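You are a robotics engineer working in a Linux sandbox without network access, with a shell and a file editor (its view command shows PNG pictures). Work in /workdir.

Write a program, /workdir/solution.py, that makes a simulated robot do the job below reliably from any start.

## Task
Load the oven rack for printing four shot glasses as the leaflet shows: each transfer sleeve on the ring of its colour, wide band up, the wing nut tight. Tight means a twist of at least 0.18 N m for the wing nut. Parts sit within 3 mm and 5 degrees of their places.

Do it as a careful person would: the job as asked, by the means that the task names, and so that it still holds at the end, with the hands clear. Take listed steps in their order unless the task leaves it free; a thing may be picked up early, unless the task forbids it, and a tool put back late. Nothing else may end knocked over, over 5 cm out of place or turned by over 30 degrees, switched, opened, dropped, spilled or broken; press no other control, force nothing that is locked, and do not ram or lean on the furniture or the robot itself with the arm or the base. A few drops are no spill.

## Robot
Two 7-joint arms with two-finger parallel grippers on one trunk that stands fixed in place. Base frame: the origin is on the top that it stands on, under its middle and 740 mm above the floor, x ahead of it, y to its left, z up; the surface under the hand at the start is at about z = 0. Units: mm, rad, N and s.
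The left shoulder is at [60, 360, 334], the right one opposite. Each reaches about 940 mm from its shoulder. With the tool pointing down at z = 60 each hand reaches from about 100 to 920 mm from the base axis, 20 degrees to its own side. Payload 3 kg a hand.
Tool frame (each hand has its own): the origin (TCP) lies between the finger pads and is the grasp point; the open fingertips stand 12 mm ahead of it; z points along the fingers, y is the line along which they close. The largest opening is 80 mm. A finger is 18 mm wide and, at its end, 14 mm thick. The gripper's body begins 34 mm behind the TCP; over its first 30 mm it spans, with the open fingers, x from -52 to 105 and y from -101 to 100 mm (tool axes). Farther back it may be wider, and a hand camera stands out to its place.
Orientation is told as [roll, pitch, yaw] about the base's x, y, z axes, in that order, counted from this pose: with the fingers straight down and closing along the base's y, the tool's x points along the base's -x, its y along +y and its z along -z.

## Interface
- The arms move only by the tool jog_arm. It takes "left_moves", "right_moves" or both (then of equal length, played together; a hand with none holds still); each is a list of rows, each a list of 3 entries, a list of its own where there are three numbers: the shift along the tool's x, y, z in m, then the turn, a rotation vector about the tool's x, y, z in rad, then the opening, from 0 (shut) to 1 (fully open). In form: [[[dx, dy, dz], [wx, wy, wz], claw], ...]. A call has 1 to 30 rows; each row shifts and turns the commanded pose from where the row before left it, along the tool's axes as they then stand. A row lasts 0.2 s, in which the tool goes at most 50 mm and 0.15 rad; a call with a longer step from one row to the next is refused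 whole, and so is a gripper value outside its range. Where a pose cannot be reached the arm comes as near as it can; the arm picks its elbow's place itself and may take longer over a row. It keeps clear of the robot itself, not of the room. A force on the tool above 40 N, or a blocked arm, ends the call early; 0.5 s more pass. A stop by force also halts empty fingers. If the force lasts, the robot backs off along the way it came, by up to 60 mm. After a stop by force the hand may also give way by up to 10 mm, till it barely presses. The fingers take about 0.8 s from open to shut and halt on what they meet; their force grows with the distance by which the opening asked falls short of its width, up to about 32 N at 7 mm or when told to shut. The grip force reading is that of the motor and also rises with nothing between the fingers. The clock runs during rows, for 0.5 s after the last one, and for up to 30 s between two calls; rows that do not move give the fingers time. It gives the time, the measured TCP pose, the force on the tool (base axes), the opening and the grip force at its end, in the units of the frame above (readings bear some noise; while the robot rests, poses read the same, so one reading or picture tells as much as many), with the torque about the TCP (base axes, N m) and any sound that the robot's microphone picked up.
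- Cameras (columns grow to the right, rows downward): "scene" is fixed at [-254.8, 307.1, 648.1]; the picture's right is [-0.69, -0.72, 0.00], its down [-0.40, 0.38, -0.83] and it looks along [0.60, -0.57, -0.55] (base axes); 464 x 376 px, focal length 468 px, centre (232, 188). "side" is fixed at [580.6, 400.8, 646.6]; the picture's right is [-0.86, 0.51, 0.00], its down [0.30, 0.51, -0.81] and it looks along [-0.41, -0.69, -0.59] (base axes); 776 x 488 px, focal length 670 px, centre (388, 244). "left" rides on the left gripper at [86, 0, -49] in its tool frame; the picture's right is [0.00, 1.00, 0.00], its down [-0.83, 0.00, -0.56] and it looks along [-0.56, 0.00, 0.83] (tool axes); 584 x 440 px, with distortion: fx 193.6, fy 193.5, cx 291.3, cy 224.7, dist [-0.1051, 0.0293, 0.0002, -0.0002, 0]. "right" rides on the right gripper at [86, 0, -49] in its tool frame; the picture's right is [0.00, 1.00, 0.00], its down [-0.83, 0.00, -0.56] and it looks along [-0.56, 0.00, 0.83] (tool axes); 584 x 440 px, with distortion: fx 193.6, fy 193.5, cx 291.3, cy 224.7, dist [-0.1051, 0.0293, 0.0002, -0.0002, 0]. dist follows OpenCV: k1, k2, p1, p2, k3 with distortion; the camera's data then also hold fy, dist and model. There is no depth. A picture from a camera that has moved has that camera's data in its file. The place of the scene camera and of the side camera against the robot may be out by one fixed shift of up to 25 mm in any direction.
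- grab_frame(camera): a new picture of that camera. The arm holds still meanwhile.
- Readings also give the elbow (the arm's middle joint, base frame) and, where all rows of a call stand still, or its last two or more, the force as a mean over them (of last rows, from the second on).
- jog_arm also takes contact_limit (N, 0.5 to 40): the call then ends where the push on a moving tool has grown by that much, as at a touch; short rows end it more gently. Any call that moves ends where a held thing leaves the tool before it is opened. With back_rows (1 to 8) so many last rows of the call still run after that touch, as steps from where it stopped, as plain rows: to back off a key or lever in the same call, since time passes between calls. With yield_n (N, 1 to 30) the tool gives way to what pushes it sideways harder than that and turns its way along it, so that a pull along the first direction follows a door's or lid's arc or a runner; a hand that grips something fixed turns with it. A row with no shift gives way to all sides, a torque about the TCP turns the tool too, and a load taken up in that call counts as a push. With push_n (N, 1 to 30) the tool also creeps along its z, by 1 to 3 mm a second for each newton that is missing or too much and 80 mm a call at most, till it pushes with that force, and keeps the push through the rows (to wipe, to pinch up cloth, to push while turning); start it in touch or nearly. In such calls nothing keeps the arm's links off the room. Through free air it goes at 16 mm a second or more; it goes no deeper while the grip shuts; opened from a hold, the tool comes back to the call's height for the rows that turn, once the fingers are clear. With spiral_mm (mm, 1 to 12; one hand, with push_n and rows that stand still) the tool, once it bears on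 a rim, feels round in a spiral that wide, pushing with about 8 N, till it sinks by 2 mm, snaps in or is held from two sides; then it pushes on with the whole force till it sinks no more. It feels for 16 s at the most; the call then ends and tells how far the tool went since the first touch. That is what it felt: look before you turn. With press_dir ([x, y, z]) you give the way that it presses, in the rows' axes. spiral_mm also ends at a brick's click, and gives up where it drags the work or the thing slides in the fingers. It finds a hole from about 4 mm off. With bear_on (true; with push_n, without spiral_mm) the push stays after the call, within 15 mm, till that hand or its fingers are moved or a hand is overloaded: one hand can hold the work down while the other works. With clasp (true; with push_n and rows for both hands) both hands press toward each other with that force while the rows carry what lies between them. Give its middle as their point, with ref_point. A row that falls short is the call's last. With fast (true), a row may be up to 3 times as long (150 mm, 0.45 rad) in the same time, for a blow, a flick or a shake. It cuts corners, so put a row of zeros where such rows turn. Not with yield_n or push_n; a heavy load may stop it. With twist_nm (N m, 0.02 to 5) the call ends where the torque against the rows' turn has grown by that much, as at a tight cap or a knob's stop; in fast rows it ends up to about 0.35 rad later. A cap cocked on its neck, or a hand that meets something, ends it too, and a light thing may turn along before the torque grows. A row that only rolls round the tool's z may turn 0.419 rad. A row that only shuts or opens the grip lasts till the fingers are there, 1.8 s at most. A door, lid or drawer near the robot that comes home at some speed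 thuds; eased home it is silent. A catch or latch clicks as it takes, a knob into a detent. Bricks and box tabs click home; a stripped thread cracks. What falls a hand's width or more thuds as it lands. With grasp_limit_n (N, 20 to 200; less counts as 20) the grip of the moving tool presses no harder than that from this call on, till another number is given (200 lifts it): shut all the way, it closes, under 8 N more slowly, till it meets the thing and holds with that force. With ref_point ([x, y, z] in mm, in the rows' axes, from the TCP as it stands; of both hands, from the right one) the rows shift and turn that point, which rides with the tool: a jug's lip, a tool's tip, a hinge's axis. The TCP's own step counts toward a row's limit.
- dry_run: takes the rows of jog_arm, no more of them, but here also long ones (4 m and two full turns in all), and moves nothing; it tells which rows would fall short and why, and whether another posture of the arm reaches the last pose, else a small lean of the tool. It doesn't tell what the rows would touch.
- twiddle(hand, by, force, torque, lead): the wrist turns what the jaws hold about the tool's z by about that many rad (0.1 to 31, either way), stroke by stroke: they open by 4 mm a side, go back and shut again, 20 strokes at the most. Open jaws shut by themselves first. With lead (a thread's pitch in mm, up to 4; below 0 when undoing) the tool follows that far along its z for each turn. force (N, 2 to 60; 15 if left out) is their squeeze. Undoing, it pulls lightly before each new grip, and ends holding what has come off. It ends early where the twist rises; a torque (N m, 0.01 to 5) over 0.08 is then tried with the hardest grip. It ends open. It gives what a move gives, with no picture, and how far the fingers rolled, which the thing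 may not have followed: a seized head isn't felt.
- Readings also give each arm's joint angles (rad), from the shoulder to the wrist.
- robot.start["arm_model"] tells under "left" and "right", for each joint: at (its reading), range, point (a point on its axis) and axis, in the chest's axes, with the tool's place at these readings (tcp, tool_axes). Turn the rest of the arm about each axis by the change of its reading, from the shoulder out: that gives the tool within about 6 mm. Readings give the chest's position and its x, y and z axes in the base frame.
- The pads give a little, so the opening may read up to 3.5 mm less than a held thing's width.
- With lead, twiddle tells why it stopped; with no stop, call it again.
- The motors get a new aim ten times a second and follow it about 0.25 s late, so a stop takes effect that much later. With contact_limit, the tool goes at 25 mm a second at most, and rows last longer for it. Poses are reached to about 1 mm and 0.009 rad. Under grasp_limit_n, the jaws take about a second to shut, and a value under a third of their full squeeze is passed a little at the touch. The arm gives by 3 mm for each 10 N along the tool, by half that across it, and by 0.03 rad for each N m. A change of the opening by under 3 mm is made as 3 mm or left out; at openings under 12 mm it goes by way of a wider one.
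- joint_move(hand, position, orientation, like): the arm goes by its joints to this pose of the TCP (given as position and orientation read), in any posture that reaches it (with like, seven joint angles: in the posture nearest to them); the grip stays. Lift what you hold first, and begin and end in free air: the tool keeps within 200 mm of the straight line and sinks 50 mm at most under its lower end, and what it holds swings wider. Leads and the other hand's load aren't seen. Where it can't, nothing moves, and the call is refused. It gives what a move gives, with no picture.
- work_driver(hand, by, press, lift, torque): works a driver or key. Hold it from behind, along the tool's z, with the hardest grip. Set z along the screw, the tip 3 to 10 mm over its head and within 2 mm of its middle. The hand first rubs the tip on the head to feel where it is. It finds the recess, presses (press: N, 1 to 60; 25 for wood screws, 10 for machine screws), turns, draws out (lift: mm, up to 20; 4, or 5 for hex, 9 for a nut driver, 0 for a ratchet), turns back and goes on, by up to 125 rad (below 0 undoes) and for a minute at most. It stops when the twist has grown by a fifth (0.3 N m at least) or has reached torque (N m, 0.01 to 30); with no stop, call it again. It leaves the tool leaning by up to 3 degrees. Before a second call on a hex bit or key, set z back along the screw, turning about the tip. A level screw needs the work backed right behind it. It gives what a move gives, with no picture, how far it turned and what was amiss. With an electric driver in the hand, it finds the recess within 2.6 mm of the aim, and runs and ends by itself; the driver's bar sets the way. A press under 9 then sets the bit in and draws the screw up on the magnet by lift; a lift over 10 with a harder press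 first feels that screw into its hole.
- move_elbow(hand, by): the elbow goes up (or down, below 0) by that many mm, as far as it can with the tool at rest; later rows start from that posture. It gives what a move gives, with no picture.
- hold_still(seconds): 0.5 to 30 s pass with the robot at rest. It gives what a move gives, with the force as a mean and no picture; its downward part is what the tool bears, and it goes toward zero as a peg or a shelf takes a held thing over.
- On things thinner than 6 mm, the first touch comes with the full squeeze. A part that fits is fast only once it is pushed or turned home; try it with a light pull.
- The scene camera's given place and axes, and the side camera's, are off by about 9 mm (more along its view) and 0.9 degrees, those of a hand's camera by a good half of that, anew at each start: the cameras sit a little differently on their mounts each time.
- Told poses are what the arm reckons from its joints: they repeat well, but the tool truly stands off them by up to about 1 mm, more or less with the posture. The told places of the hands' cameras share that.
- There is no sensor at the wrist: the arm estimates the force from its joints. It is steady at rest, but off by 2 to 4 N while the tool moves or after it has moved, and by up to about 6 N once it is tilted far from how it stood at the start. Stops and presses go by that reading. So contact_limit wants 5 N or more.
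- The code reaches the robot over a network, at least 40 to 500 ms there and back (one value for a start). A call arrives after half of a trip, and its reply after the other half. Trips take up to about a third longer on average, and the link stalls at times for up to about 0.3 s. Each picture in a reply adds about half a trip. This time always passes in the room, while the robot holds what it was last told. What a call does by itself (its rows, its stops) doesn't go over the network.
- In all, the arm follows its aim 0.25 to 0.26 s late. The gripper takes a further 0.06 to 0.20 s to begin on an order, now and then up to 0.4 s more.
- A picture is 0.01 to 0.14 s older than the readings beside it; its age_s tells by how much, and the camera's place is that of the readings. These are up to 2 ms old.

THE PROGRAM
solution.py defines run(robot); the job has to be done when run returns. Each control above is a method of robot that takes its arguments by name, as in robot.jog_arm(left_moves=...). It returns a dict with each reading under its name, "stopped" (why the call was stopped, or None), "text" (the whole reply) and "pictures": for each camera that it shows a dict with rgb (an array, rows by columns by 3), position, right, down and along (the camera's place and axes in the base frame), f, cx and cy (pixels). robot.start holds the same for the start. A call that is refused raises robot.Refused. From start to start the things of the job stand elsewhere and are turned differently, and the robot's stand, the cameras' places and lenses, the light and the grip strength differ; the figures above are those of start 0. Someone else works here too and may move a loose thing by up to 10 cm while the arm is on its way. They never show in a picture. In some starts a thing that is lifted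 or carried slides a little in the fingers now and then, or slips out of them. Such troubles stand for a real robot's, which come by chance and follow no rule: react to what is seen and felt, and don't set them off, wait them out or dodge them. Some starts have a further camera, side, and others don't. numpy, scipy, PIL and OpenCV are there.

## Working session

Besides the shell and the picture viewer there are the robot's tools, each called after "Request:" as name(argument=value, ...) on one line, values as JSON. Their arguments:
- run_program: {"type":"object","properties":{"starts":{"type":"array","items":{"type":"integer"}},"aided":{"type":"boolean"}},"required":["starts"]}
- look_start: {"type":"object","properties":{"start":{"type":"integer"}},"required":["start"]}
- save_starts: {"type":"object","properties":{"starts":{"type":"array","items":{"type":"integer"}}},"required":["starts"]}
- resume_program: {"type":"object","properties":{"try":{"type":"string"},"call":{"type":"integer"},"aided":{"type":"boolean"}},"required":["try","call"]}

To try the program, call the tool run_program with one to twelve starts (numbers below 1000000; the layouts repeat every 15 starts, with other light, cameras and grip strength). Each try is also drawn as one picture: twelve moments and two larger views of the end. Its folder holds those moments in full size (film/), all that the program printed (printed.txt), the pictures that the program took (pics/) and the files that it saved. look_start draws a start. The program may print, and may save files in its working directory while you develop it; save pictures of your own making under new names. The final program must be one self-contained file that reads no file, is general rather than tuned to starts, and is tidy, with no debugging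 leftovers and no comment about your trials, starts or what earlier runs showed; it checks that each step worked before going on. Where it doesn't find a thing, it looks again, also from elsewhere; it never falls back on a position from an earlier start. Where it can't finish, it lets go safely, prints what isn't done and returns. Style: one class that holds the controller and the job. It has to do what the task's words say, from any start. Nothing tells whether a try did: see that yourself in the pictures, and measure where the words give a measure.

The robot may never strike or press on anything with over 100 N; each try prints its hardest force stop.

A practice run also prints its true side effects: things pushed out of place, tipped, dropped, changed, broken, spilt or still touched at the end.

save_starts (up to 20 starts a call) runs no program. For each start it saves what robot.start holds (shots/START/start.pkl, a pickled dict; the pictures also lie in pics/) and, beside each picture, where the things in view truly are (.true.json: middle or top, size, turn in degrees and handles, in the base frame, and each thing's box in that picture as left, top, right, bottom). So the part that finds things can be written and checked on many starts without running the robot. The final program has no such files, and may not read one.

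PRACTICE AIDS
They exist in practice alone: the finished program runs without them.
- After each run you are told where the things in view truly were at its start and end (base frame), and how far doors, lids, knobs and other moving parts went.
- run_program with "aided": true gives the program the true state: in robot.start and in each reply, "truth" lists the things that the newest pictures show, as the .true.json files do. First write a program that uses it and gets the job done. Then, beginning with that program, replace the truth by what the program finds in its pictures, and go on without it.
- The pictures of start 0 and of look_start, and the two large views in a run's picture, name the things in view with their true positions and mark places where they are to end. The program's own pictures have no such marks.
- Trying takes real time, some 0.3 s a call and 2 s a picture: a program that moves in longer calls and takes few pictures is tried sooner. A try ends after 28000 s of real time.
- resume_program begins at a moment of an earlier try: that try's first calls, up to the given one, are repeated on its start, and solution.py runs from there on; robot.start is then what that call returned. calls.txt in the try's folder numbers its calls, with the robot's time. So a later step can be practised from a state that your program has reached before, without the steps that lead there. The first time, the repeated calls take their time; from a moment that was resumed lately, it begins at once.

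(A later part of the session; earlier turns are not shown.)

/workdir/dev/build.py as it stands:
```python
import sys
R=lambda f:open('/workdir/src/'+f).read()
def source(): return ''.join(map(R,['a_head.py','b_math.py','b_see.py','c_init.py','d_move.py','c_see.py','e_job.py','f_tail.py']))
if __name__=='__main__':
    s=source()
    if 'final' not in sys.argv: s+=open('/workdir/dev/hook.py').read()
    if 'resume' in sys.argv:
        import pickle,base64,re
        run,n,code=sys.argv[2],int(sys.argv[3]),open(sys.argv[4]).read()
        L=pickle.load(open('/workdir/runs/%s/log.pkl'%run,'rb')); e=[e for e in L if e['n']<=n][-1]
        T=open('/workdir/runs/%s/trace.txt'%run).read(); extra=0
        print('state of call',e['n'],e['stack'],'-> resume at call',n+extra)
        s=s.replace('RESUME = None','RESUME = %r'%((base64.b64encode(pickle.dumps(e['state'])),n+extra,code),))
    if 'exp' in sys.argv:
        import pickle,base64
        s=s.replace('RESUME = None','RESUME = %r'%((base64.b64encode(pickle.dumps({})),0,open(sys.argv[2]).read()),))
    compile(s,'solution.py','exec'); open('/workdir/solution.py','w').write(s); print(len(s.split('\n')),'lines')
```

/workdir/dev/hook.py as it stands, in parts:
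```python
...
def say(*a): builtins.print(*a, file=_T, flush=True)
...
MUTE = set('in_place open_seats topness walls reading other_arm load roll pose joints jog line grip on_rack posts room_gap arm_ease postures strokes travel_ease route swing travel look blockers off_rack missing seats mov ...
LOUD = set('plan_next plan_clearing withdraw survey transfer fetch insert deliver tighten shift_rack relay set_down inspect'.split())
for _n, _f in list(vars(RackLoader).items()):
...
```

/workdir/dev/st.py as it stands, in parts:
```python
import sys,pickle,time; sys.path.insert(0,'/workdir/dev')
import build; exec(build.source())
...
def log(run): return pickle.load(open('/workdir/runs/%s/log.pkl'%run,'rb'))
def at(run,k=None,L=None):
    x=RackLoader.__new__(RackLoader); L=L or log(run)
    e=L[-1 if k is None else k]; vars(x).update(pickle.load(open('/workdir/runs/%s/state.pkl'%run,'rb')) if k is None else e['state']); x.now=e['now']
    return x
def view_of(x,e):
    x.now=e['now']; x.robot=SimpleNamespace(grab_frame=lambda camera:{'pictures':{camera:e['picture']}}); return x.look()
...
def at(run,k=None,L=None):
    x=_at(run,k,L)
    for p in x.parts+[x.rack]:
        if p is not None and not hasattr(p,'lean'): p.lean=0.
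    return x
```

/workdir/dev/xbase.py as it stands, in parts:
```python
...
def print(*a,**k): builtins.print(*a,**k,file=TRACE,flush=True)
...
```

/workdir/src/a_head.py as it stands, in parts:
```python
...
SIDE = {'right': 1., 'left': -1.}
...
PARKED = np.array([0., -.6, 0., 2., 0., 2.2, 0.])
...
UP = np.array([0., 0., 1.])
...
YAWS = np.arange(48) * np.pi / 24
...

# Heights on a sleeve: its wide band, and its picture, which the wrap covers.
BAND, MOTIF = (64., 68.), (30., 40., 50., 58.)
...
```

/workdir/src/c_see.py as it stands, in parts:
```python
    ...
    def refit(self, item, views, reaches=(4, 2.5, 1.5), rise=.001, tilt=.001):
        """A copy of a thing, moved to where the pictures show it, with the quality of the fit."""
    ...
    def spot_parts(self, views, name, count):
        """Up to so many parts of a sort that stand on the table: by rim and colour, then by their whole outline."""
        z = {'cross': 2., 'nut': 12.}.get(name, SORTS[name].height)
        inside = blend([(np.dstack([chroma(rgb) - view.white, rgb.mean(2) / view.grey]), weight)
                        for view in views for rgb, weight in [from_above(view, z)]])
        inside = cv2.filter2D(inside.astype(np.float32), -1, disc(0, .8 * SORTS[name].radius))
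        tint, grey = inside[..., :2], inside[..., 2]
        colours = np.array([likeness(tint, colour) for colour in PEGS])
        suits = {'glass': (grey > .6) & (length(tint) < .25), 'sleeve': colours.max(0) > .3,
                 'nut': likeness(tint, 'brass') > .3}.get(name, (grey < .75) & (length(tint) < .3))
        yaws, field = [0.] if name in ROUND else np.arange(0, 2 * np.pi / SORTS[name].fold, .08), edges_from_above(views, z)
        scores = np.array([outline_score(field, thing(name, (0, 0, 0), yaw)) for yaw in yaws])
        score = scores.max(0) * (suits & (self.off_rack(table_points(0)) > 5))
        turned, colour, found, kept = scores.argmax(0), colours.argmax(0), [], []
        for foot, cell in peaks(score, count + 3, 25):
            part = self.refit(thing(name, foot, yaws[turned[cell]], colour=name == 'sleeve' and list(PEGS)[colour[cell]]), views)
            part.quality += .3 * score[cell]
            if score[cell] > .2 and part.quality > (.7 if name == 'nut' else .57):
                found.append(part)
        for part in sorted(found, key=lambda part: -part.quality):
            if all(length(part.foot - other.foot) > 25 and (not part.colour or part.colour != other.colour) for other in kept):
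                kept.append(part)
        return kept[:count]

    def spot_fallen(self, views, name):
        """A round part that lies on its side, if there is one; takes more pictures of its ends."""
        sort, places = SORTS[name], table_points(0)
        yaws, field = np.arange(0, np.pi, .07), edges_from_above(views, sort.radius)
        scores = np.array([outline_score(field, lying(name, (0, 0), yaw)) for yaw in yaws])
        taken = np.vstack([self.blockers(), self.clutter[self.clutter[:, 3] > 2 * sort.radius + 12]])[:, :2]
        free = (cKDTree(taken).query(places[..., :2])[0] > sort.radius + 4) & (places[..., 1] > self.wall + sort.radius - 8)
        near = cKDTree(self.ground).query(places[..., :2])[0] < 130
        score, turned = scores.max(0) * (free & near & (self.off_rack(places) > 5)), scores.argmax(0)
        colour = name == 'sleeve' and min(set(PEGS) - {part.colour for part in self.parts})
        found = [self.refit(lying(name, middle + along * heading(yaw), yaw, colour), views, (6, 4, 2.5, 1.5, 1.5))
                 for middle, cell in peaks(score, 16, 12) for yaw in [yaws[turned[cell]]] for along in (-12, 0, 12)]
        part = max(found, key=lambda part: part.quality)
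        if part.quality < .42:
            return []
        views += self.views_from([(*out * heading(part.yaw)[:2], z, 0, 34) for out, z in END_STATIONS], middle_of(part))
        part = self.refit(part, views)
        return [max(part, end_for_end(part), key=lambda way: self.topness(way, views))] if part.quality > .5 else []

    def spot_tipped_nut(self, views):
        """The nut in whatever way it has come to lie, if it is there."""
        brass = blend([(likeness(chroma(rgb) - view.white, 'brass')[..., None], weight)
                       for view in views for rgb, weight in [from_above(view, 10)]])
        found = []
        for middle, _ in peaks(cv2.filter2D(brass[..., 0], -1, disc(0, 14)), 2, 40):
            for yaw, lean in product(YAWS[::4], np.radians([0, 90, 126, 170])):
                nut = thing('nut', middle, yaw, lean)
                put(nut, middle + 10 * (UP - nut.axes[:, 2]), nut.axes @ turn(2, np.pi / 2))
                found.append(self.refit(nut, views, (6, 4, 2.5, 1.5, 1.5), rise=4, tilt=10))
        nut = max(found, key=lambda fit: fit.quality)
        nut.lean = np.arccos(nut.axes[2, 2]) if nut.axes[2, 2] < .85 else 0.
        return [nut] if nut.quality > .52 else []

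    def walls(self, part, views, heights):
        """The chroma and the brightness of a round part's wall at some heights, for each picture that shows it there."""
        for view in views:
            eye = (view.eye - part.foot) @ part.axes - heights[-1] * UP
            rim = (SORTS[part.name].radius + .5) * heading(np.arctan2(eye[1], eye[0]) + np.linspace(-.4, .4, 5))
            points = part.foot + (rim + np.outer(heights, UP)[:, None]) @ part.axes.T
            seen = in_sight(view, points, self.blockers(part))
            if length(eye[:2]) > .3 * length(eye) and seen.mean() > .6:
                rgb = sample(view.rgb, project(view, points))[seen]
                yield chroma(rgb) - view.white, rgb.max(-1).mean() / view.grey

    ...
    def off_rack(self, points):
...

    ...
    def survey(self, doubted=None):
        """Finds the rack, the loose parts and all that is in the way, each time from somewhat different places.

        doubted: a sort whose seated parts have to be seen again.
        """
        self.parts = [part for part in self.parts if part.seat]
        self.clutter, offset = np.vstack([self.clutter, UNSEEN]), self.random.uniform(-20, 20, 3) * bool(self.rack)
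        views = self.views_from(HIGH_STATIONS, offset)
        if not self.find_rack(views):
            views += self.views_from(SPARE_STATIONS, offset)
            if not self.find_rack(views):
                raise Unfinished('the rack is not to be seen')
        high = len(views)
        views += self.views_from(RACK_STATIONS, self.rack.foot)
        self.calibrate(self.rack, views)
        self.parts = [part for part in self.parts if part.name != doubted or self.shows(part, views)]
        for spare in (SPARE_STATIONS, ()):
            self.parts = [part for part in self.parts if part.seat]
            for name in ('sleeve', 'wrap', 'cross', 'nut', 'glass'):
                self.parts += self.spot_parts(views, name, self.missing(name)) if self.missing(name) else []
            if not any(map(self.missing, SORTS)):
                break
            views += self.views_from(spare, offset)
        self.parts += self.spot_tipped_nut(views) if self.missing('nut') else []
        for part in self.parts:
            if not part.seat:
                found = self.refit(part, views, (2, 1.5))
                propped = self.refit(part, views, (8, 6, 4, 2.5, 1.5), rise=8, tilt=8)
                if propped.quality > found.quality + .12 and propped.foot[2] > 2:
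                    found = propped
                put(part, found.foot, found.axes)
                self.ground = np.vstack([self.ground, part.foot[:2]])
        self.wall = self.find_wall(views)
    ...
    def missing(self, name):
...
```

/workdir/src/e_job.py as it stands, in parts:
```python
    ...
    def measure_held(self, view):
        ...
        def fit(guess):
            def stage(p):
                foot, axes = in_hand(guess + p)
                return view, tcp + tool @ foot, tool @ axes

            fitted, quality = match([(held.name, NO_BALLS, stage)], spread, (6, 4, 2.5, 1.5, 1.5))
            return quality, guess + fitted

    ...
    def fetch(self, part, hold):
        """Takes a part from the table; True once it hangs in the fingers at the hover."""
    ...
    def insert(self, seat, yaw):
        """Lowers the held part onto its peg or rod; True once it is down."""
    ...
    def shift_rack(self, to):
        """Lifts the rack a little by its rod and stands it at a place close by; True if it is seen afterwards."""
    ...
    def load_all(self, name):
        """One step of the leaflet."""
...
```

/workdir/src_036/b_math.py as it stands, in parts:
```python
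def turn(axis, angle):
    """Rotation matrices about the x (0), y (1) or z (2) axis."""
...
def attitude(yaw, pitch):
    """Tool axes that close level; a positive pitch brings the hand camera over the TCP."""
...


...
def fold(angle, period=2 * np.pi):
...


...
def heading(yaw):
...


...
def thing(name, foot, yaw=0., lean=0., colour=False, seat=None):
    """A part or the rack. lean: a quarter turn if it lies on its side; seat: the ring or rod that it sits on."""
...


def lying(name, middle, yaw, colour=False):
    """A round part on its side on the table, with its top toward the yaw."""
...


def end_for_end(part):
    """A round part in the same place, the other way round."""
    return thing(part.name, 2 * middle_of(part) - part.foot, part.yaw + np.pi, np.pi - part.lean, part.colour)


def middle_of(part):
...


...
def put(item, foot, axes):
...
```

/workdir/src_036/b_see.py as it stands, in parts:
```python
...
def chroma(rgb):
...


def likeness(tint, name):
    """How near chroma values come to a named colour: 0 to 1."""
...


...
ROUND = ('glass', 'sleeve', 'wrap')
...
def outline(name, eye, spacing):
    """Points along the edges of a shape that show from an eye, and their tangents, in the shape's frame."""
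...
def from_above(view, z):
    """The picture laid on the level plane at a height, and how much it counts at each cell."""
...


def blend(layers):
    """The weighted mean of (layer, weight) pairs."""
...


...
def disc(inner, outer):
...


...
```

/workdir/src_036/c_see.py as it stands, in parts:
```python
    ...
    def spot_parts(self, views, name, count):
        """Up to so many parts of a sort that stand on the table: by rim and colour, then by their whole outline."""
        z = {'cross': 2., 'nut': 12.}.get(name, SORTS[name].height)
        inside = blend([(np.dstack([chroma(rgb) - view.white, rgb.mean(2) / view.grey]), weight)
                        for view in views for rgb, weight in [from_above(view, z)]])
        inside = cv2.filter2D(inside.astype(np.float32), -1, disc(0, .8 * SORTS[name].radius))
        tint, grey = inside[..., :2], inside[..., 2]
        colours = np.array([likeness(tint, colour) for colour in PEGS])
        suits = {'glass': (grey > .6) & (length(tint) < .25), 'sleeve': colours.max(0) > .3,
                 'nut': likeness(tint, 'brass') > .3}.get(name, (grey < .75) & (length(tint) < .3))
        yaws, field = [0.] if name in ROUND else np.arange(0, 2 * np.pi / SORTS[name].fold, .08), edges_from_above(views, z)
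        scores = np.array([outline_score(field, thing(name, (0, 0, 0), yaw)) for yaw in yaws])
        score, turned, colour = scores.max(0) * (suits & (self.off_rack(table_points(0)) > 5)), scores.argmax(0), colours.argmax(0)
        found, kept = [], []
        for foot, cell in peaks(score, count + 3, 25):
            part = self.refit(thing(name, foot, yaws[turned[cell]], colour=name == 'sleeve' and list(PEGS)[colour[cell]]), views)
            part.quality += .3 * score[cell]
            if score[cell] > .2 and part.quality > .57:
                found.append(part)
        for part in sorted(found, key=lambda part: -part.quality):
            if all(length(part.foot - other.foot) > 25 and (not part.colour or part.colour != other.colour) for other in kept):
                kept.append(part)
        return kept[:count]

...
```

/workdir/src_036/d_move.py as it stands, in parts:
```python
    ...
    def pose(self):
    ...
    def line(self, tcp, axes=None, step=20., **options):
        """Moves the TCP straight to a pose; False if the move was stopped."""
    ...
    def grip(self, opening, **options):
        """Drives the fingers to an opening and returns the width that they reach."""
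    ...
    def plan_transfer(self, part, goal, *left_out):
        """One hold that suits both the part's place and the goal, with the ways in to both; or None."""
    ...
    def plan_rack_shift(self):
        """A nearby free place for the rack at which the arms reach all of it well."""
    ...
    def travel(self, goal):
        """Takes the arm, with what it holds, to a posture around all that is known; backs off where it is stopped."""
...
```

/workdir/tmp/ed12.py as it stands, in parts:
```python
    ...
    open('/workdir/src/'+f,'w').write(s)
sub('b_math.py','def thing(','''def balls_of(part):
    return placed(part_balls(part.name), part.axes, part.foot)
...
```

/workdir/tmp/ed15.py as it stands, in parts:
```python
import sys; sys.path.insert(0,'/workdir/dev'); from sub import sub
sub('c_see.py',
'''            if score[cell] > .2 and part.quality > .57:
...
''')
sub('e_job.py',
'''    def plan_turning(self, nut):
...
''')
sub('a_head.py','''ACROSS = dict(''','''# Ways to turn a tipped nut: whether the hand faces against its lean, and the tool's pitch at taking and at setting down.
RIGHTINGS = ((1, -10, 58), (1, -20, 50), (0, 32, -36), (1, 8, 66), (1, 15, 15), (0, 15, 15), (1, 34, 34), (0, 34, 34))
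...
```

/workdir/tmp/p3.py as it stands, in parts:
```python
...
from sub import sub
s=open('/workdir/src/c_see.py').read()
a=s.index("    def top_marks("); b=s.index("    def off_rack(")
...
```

View /workdir/tmp/o.png

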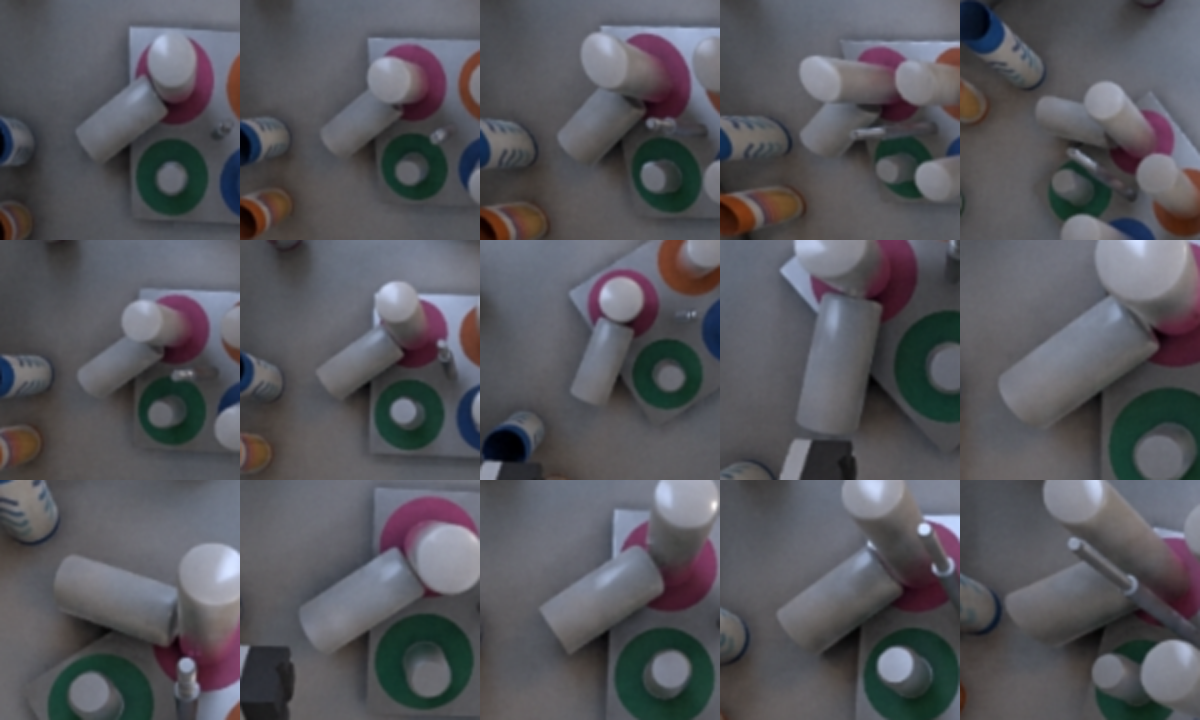

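```bash
cd /workdir; grep -h "< spot_parts.* nut" runs/03[45]*/trace.txt | grep -o "q[01]\.[0-9]*" | sort | head -12 | tr '\n' ' '; echo; cat > tmp/ed16.py <<'E'
import sys; sys.path.insert(0,'/workdir/dev'); from sub import sub
sub('c_see.py',
'''        score, turned = scores.max(0) * (free & near & (self.off_rack(places) > 5)), scores.argmax(0)
''','''        score, turned = scores.max(0) * (free & near & (self.off_rack(places) > -20)), scores.argmax(0)
''',
'''        found = [self.refit(lying(name, middle + along * heading(yaw), yaw, colour), views, (6, 4, 2.5, 1.5, 1.5))
                 for middle, cell in peaks(score, 16, 12) for yaw in [yaws[turned[cell]]] for along in (-12, 0, 12)]
''','''        found = []
        for (middle, cell), along in product(peaks(score, 16, 12), (-12, 0, 12)):
            yaw, propped = yaws[turned[cell]], dict(rise=6, tilt=4) if self.off_rack(middle) < 45 else {}
            found.append(self.refit(lying(name, middle + along * heading(yaw), yaw, colour), views, SEARCH, **propped))
''',
'''self.refit(nut, views, (6, 4, 2.5, 1.5, 1.5), rise=4, tilt=10)''','''self.refit(nut, views, SEARCH, rise=4, tilt=10)''',
'''        found = []
        for middle, _ in peaks(cv2.filter2D(brass[..., 0], -1, disc(0, 14)), 2, 40):
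            for yaw, lean in product(YAWS[::4], np.radians([0, 90, 126, 170])):
                nut = thing('nut', middle, yaw, lean)
                put(nut, middle + 10 * (UP - nut.axes[:, 2]), nut.axes @ turn(2, np.pi / 2))
                found.append(self.refit(nut, views, SEARCH, rise=4, tilt=10))
''','''        found, middles = [], peaks(cv2.filter2D(brass[..., 0], -1, disc(0, 14)), 3, 40)
        for (middle, _), yaw, lean in product(middles, YAWS[::4], np.radians([0, 90, 126, 170])):
            nut = thing('nut', middle, yaw, lean)
            put(nut, middle + 10 * (UP - nut.axes[:, 2]), nut.axes @ turn(2, np.pi / 2))
            found.append(self.refit(nut, views, SEARCH, rise=4, tilt=10))
''')
sub('e_job.py','''spread, (6, 4, 2.5, 1.5, 1.5))''','''spread, SEARCH)''')
sub('a_head.py','''# Heights on a sleeve''','''# The widths, in pixels, of the rounds of a search for an outline.
SEARCH = (6, 4, 2.5, 1.5, 1.5)

# Heights on a sleeve''')
sub('b_math.py','''    return thing(part.name, 2 * middle_of(part) - part.foot, part.yaw + np.pi, np.pi - part.lean, part.colour)
''','''    other = copy(part)
    put(other, 2 * middle_of(part) - part.foot, part.axes @ turn(0, np.pi))
    return other
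''')
E
python tmp/ed16.py; grep -n end_for_end src/*.py | wc -l
cat > tmp/t48.py <<'E'
exec(open('/workdir/dev/st.py').read())
import glob
cases=[]
for d in sorted(glob.glob('/workdir/runs/03[0-6]*/trace.txt')):
    if '< spot_fallen' in open(d).read(): cases.append(d.split('/')[-2])
for run in cases[int(sys.argv[1])::2]:
    L=log(run)
    ks=[k for k,e in enumerate(L) if 'survey' in e['stack']]
    groups=[[]]
    for k in ks:
        if groups[-1] and (k-groups[-1][-1]>1 or len(groups[-1])>10 and 'spot_fallen' not in L[k]['stack'] and np.hypot(*(np.array(L[k]['picture']['position'])-L[groups[-1][0]]['picture']['position'])[:2])<45 and L[k]['picture']['position'][2]>425): groups.append([])
        groups[-1].append(k)
    g=next((g for g in groups if 'spot_fallen' in L[g[-1]]['stack']),None)
    if g: x=at(run,g[-1],L)
    else: g=groups[-1]; x=at(run)
    if not hasattr(x,'ground'): continue
    V=[view_of(x,L[k]) for k in g]; ends=[v for v,k in zip(V,g) if 'spot_fallen' in L[k]['stack']]; views=V[:len(V)-len(ends)]
    x.views_from=lambda *a: ends
    tr={(t['name'][:8],*t['centre'],t['tilt']) for k in g for t in L[k]['truth'] if t.get('tilt',0)>60}
    for name in filter(x.missing,ROUND):
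        r=x.spot_fallen(views,name)
        print(run,len(views),name,[(middle_of(p).round(1),round(np.degrees(p.yaw)),round(np.degrees(np.arccos(p.axes[2,2]))),round(p.quality,2)) for p in r],list(tr)[:1],flush=True)
E
timeout 560 python tmp/t48.py 0 > tmp/a.txt 2>&1 & timeout 560 python tmp/t48.py 1 > tmp/b.txt 2>&1; wait; cat tmp/a.txt tmp/b.txt | sed 's/np.float[0-9]*//g; s/array//g' | cut -c1-170
```

```text
q0.63 q0.64 q0.67 q0.68 q0.68 q0.68 q0.69 q0.70 q0.71 q0.71 q0.72 q0.72 
2
031_start11 17 glass [(([ 355.5, -513.1,   18.4]), -135, 90, (0.85))] [('white sh', 355.0, -513.0, 19.0, 90)]
031_start14 18 glass [(([ 370.4, -513.6,   19. ]), -120, 90, (0.8))] [('white sh', 370.0, -515.0, 19.0, 90)]
031_start9 18 glass [(([ 410.2, -412.7,   19. ]), -105, 90, (0.8))] [('white sh', 410.0, -413.0, 19.0, 90)]
033_start49 18 glass [(([ 234.5, -507.5,   18.2]), 164, 90, (0.81))] [('white sh', 235.0, -507.0, 19.0, 90)]
036_start0 18 glass [(([ 383.1, -369.9,   19. ]), -121, 90, (0.79))] [('white sh', 383.0, -370.0, 19.0, 90)]
036_start5 18 glass [(([ 460.5, -465.7,   19. ]), -20, 90, (0.79))] [('white sh', 462.0, -466.0, 19.0, 90)]
031_start12 19 glass [(([ 441.9, -425.6,   19. ]), -91, 90, (0.77))] [('white sh', 442.0, -426.0, 19.0, 90)]
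031_start2 18 glass [(([ 388.2, -419.3,   19. ]), 142, 90, (0.81))] [('white sh', 389.0, -419.0, 19.0, 90)]
033_start48 18 glass [] []
035_start76 17 glass [(([ 108.9, -535.7,   19. ]), -157, 90, (0.62))] [('white sh', 108.0, -536.0, 19.0, 90)]
036_start12 18 glass [(([ 446.2, -425.5,   19. ]), -97, 90, (0.79))] [('white sh', 446.0, -426.0, 19.0, 90)]
036_start8 18 glass [(([ 404.9, -421.8,   19. ]), -120, 90, (0.82))] [('white sh', 404.0, -421.0, 19.0, 90)]
```

```bash
cd /workdir; cat > tmp/t49.py <<'E'
exec(open('/workdir/dev/st.py').read())
import glob
runs=[d.split('/')[-1] for d in sorted(glob.glob('/workdir/runs/03[2-5]_start*'))]
for run in runs[int(sys.argv[1])::2]:
    L=log(run)
    g=[]
    for k,e in enumerate(L):
        if 'survey' not in e['stack']: break
        g.append(k)
    x=at(run,g[-1]+1,L); x.held=None; x.parts=[p for p in x.parts if p.name in('sleeve','wrap','cross')]
    views=[view_of(x,L[k]) for k in g]
    tr=[t for k in g for t in L[k]['truth'] if t['name']=='wing nut'][-1]
    t=time.time(); r=x.spot_tipped_nut(views)
    print(run[4:],len(views),[((middle_of(p)-tr['centre']).round(1).tolist(),round(fold(np.degrees(p.yaw)-tr['yaw'],180)),round(np.degrees(np.arccos(p.axes[2,2]))),round(float(p.quality),2)) for p in r],'%.0fs'%(time.time()-t),flush=True)
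E
timeout 570 python tmp/t49.py 0 > tmp/a.txt 2>&1 & timeout 570 python tmp/t49.py 1 > tmp/b.txt 2>&1; wait; cat tmp/a.txt tmp/b.txt
```

```text
start39 9 [([0.5, -1.1, -0.9], 0, 1, 0.67)] 9s
start41 9 [([-0.7, -0.3, 0.6], 0, 2, 0.63)] 9s
start43 9 [([-0.9, -1.0, -0.8], 0, 2, 0.67)] 8s
start45 10 [([-0.2, -0.2, 0.2], 0, 1, 0.68)] 9s
start41 9 [([-0.5, 0.8, 0.2], -1, 2, 0.68)] 9s
start49 9 [([-1.3, -0.2, -0.4], -1, 1, 0.7)] 8s
start51 9 [([1.0, 0.1, -1.7], 0, 1, 0.7)] 8s
start53 9 [([-116.6, -180.4, 2.1], 70, 84, 0.67)] 9s
start57 9 [([1.1, -0.4, -0.1], 0, 1, 0.73)] 8s
start59 9 [([0.5, -0.7, -0.4], -1, 1, 0.63)] 9s
start61 9 [([-77.6, -267.4, -2.0], 0, 14, 0.61)] 9s
start63 9 [([0.8, 1.0, -0.2], 0, 0, 0.64)] 8s
start65 9 [([-104.9, -288.0, -0.1], -70, 81, 0.59)] 8s
start67 10 [([-0.4, -0.6, 0.6], 0, 1, 0.6)] 9s
start69 9 [([-15.9, -215.7, 1.1], 80, 82, 0.67)] 9s
start71 9 [([0.5, 1.5, 0.1], 1, 1, 0.61)] 9s
start73 9 [([-0.2, 0.4, -1.0], 0, 2, 0.72)] 9s
start75 10 [([0.0, 0.4, -0.6], 0, 0, 0.73)] 9s
start77 10 [([-144.5, -107.8, -3.9], 55, 83, 0.73)] 8s
start79 9 [([-1.2, -0.1, -0.4], 0, 1, 0.74)] 9s
start40 9 [([-101.8, -237.3, -1.4], 28, 79, 0.63)] 9s
start42 9 [([1.3, -0.5, -0.7], 0, 1, 0.68)] 9s
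start44 9 [([-1.6, -0.2, -0.5], -1, 2, 0.71)] 8s
start47 10 [([-140.5, -108.1, 2.1], 44, 79, 0.68)] 9s
start48 18 [([-101.1, -254.9, -4.7], 33, 85, 0.65)] 9s
start50 9 [([-94.3, -284.3, -1.8], 66, 81, 0.64)] 7s
start52 10 [([0.6, 1.4, -0.2], -1, 0, 0.7)] 8s
start56 9 [([0.1, 0.3, 0.3], 0, 1, 0.71)] 9s
start58 9 [([-61.2, -196.0, 1.0], 3, 74, 0.68)] 8s
start60 10 [([0.8, 0.2, -0.2], -1, 1, 0.68)] 9s
start62 10 [([-1.1, -0.7, 0.6], 1, 2, 0.75)] 9s
start64 9 [([0.1, 1.1, -0.3], 0, 1, 0.67)] 9s
start66 9 [([-81.7, -270.2, 0.6], 51, 75, 0.65)] 9s
start68 9 [([-116.0, -181.9, 0.0], 27, 80, 0.67)] 8s
start70 9 [([-111.6, -237.7, 0.9], 48, 73, 0.69)] 8s
start72 9 [([0.1, -0.6, 0.0], 1, 1, 0.62)] 9s
start74 9 [([0.1, 0.4, 0.1], 0, 1, 0.67)] 8s
start76 9 [([-74.9, -264.6, 0.6], 13, 81, 0.59)] 8s
start78 9 [([0.0, -0.4, -0.4], 0, 1, 0.72)] 8s
start80 9 [([-100.2, -284.8, 1.3], 88, 16, 0.6)] 8s
```

```bash
cd /workdir; cat > tmp/ed17.py <<'E'
import sys,re; sys.path.insert(0,'/workdir/dev'); from sub import sub
s=open('/workdir/src/c_see.py').read()
a=s.index('    def spot_tipped_nut'); b=s.index('    def walls')
s=s[:a]+'''    def spot_dropped_nut(self, views):
        """The nut in whatever way it has come to lie, if it is there: by its colour, then by its outline."""
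        brass = blend([(likeness(chroma(rgb) - view.white, 'brass')[..., None], weight)
                       for view in views for rgb, weight in [from_above(view, 10)]])
        score, found = cv2.filter2D(brass[..., 0], -1, disc(0, 14)), []
        for (middle, cell), yaw, lean in product(peaks(score, 2, 40), YAWS[::4], np.radians([0, 90, 126, 170])):
            nut = thing('nut', middle, yaw, lean)
            put(nut, middle + 10 * (UP - nut.axes[:, 2]), nut.axes @ turn(2, np.pi / 2))
            found.append(self.refit(nut, views, SEARCH, rise=4, tilt=10))
            found[-1].quality += 2 * score[cell]
        nut = max(found, key=lambda fit: fit.quality)
        nut.lean = np.arccos(nut.axes[2, 2]) if nut.axes[2, 2] < .85 else 0.
        return [nut] if nut.quality > 1.5 else []

'''+s[b:]
open('/workdir/src/c_see.py','w').write(s)
sub('c_see.py',"part.quality > (.7 if name == 'nut' else .57):","part.quality > .57:",
'''        self.parts += self.spot_tipped_nut(views) if self.missing('nut') else []
''','',
'''            self.parts = [part for part in self.parts if part.seat]
            for name in ('sleeve',''','''            self.parts = [part for part in self.parts if part.seat]
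            if doubted == 'nut' and self.missing('nut'):
                self.parts += self.spot_dropped_nut(views)
            for name in ('sleeve',''')
E
python tmp/ed17.py; sed -i 's/spot_tipped_nut/spot_dropped_nut/' tmp/t49.py
timeout 570 python tmp/t49.py 0 > tmp/a.txt 2>&1 & timeout 570 python tmp/t49.py 1 > tmp/b.txt 2>&1; wait; cat tmp/a.txt tmp/b.txt | sed 's/start//; s/ [0-9]*s$//' | paste - - -
```

```text
39 9 [([0.5, -1.1, -0.9], 0, 1, 1.74)]	41 9 [([-0.7, -0.3, 0.6], 0, 2, 1.77)]	43 9 [([-0.9, -1.0, -0.8], 0, 2, 1.9)]
45 10 [([-0.2, -0.2, 0.2], 0, 1, 1.95)]	41 9 [([-0.5, 0.8, 0.2], -1, 2, 1.81)]	49 9 [([-1.3, -0.2, -0.4], -1, 1, 1.99)]
51 9 [([1.0, 0.1, -1.7], 0, 1, 1.93)]	53 9 [([0.1, -0.1, 0.1], 1, 2, 1.81)]	57 9 [([1.1, -0.4, -0.1], 0, 1, 2.02)]
59 9 [([0.5, -0.7, -0.4], -1, 1, 1.82)]	61 9 [([1.1, -1.0, -0.8], 0, 2, 1.71)]	63 9 [([0.8, 1.0, -0.2], 0, 0, 1.87)]
65 9 [([1.0, -1.1, -1.2], -3, 2, 1.75)]	67 10 [([-0.4, -0.6, 0.6], 0, 1, 1.85)]	69 9 [([-15.9, -215.7, 1.1], 80, 82, 1.53)]
71 9 [([0.5, 1.5, 0.1], 1, 1, 1.85)]	73 9 [([-0.2, 0.4, -1.0], 0, 2, 1.76)]	75 10 [([0.0, 0.4, -0.6], 0, 0, 1.96)]
77 10 [([-0.6, 1.0, -0.1], 0, 2, 2.03)]	79 9 [([-1.2, -0.1, -0.4], 0, 1, 1.99)]	40 9 [([-0.3, -0.5, -1.0], 1, 1, 1.83)]
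42 9 [([1.3, -0.5, -0.7], 0, 1, 1.95)]	44 9 [([-1.6, -0.2, -0.5], -1, 2, 1.92)]	47 10 [([1.3, -0.4, 0.4], 1, 2, 1.82)]
48 18 [([-0.1, 0.2, -0.7], -1, 0, 1.65)]	50 9 [([0.4, 0.2, 0.7], -2, 2, 1.87)]	52 10 [([0.6, 1.4, -0.2], -1, 0, 2.07)]
56 9 [([0.1, 0.3, 0.3], 0, 1, 1.96)]	58 9 [([1.2, -0.8, -0.8], 1, 3, 1.63)]	60 10 [([0.8, 0.2, -0.2], -1, 1, 1.89)]
62 10 [([-1.1, -0.7, 0.6], 1, 2, 2.03)]	64 9 [([0.1, 1.1, -0.3], 0, 1, 1.95)]	66 9 [([-0.2, -0.3, -0.2], 0, 2, 1.64)]
68 9 [([-1.1, -0.8, -0.8], 0, 2, 1.76)]	70 9 [([-0.8, 0.3, -0.1], 0, 1, 1.83)]	72 9 [([0.1, -0.6, 0.0], 1, 1, 1.84)]
74 9 [([0.1, 0.4, 0.1], 0, 1, 1.92)]	76 9 [([-0.7, -0.4, 0.1], 1, 2, 1.63)]	78 9 [([0.0, -0.4, -0.4], 0, 1, 1.99)]
80 9 [([-0.6, -0.1, 0.4], 5, 4, 1.72)]		
```

```bash
cd /workdir; sed -i 's/nut.quality > 1.5 else/nut.quality > 1.4 else/' src/c_see.py; cat > tmp/exp_nut.py <<'E'
for hand in SIDE:
    x.hand = hand
    x.line(np.array([*x.pose()[0][:2], max(x.pose()[0][2], 380)]))
x.travel(PARKED); x.hand = 'right'; x.survey()
to = x.plan_rack_shift()
if to is not None: x.shift_rack(to)
part = next((p for p in x.parts if p.name == 'nut'), None)
hold = x.plan_transfer(part, thing('nut', part.foot, part.yaw))
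if hold and x.fetch(part, hold):
    axes = attitude(hold.pick.yaw, hold.pitch - np.radians(25))
    x.line(part.foot + 130 * UP + (25, 0, 0), axes)
    x.grip(60); x.held = None
try:
    x.load_all('nut'); say('STEP done')
except Unfinished as e: say('STEP UNFINISHED', e)
E
sed -i "s/LOUD = set('plan_next/LOUD = set('right_nut plan_next/" dev/hook.py; python dev/build.py exp tmp/exp_nut.py
```

```text
1676 lines
```

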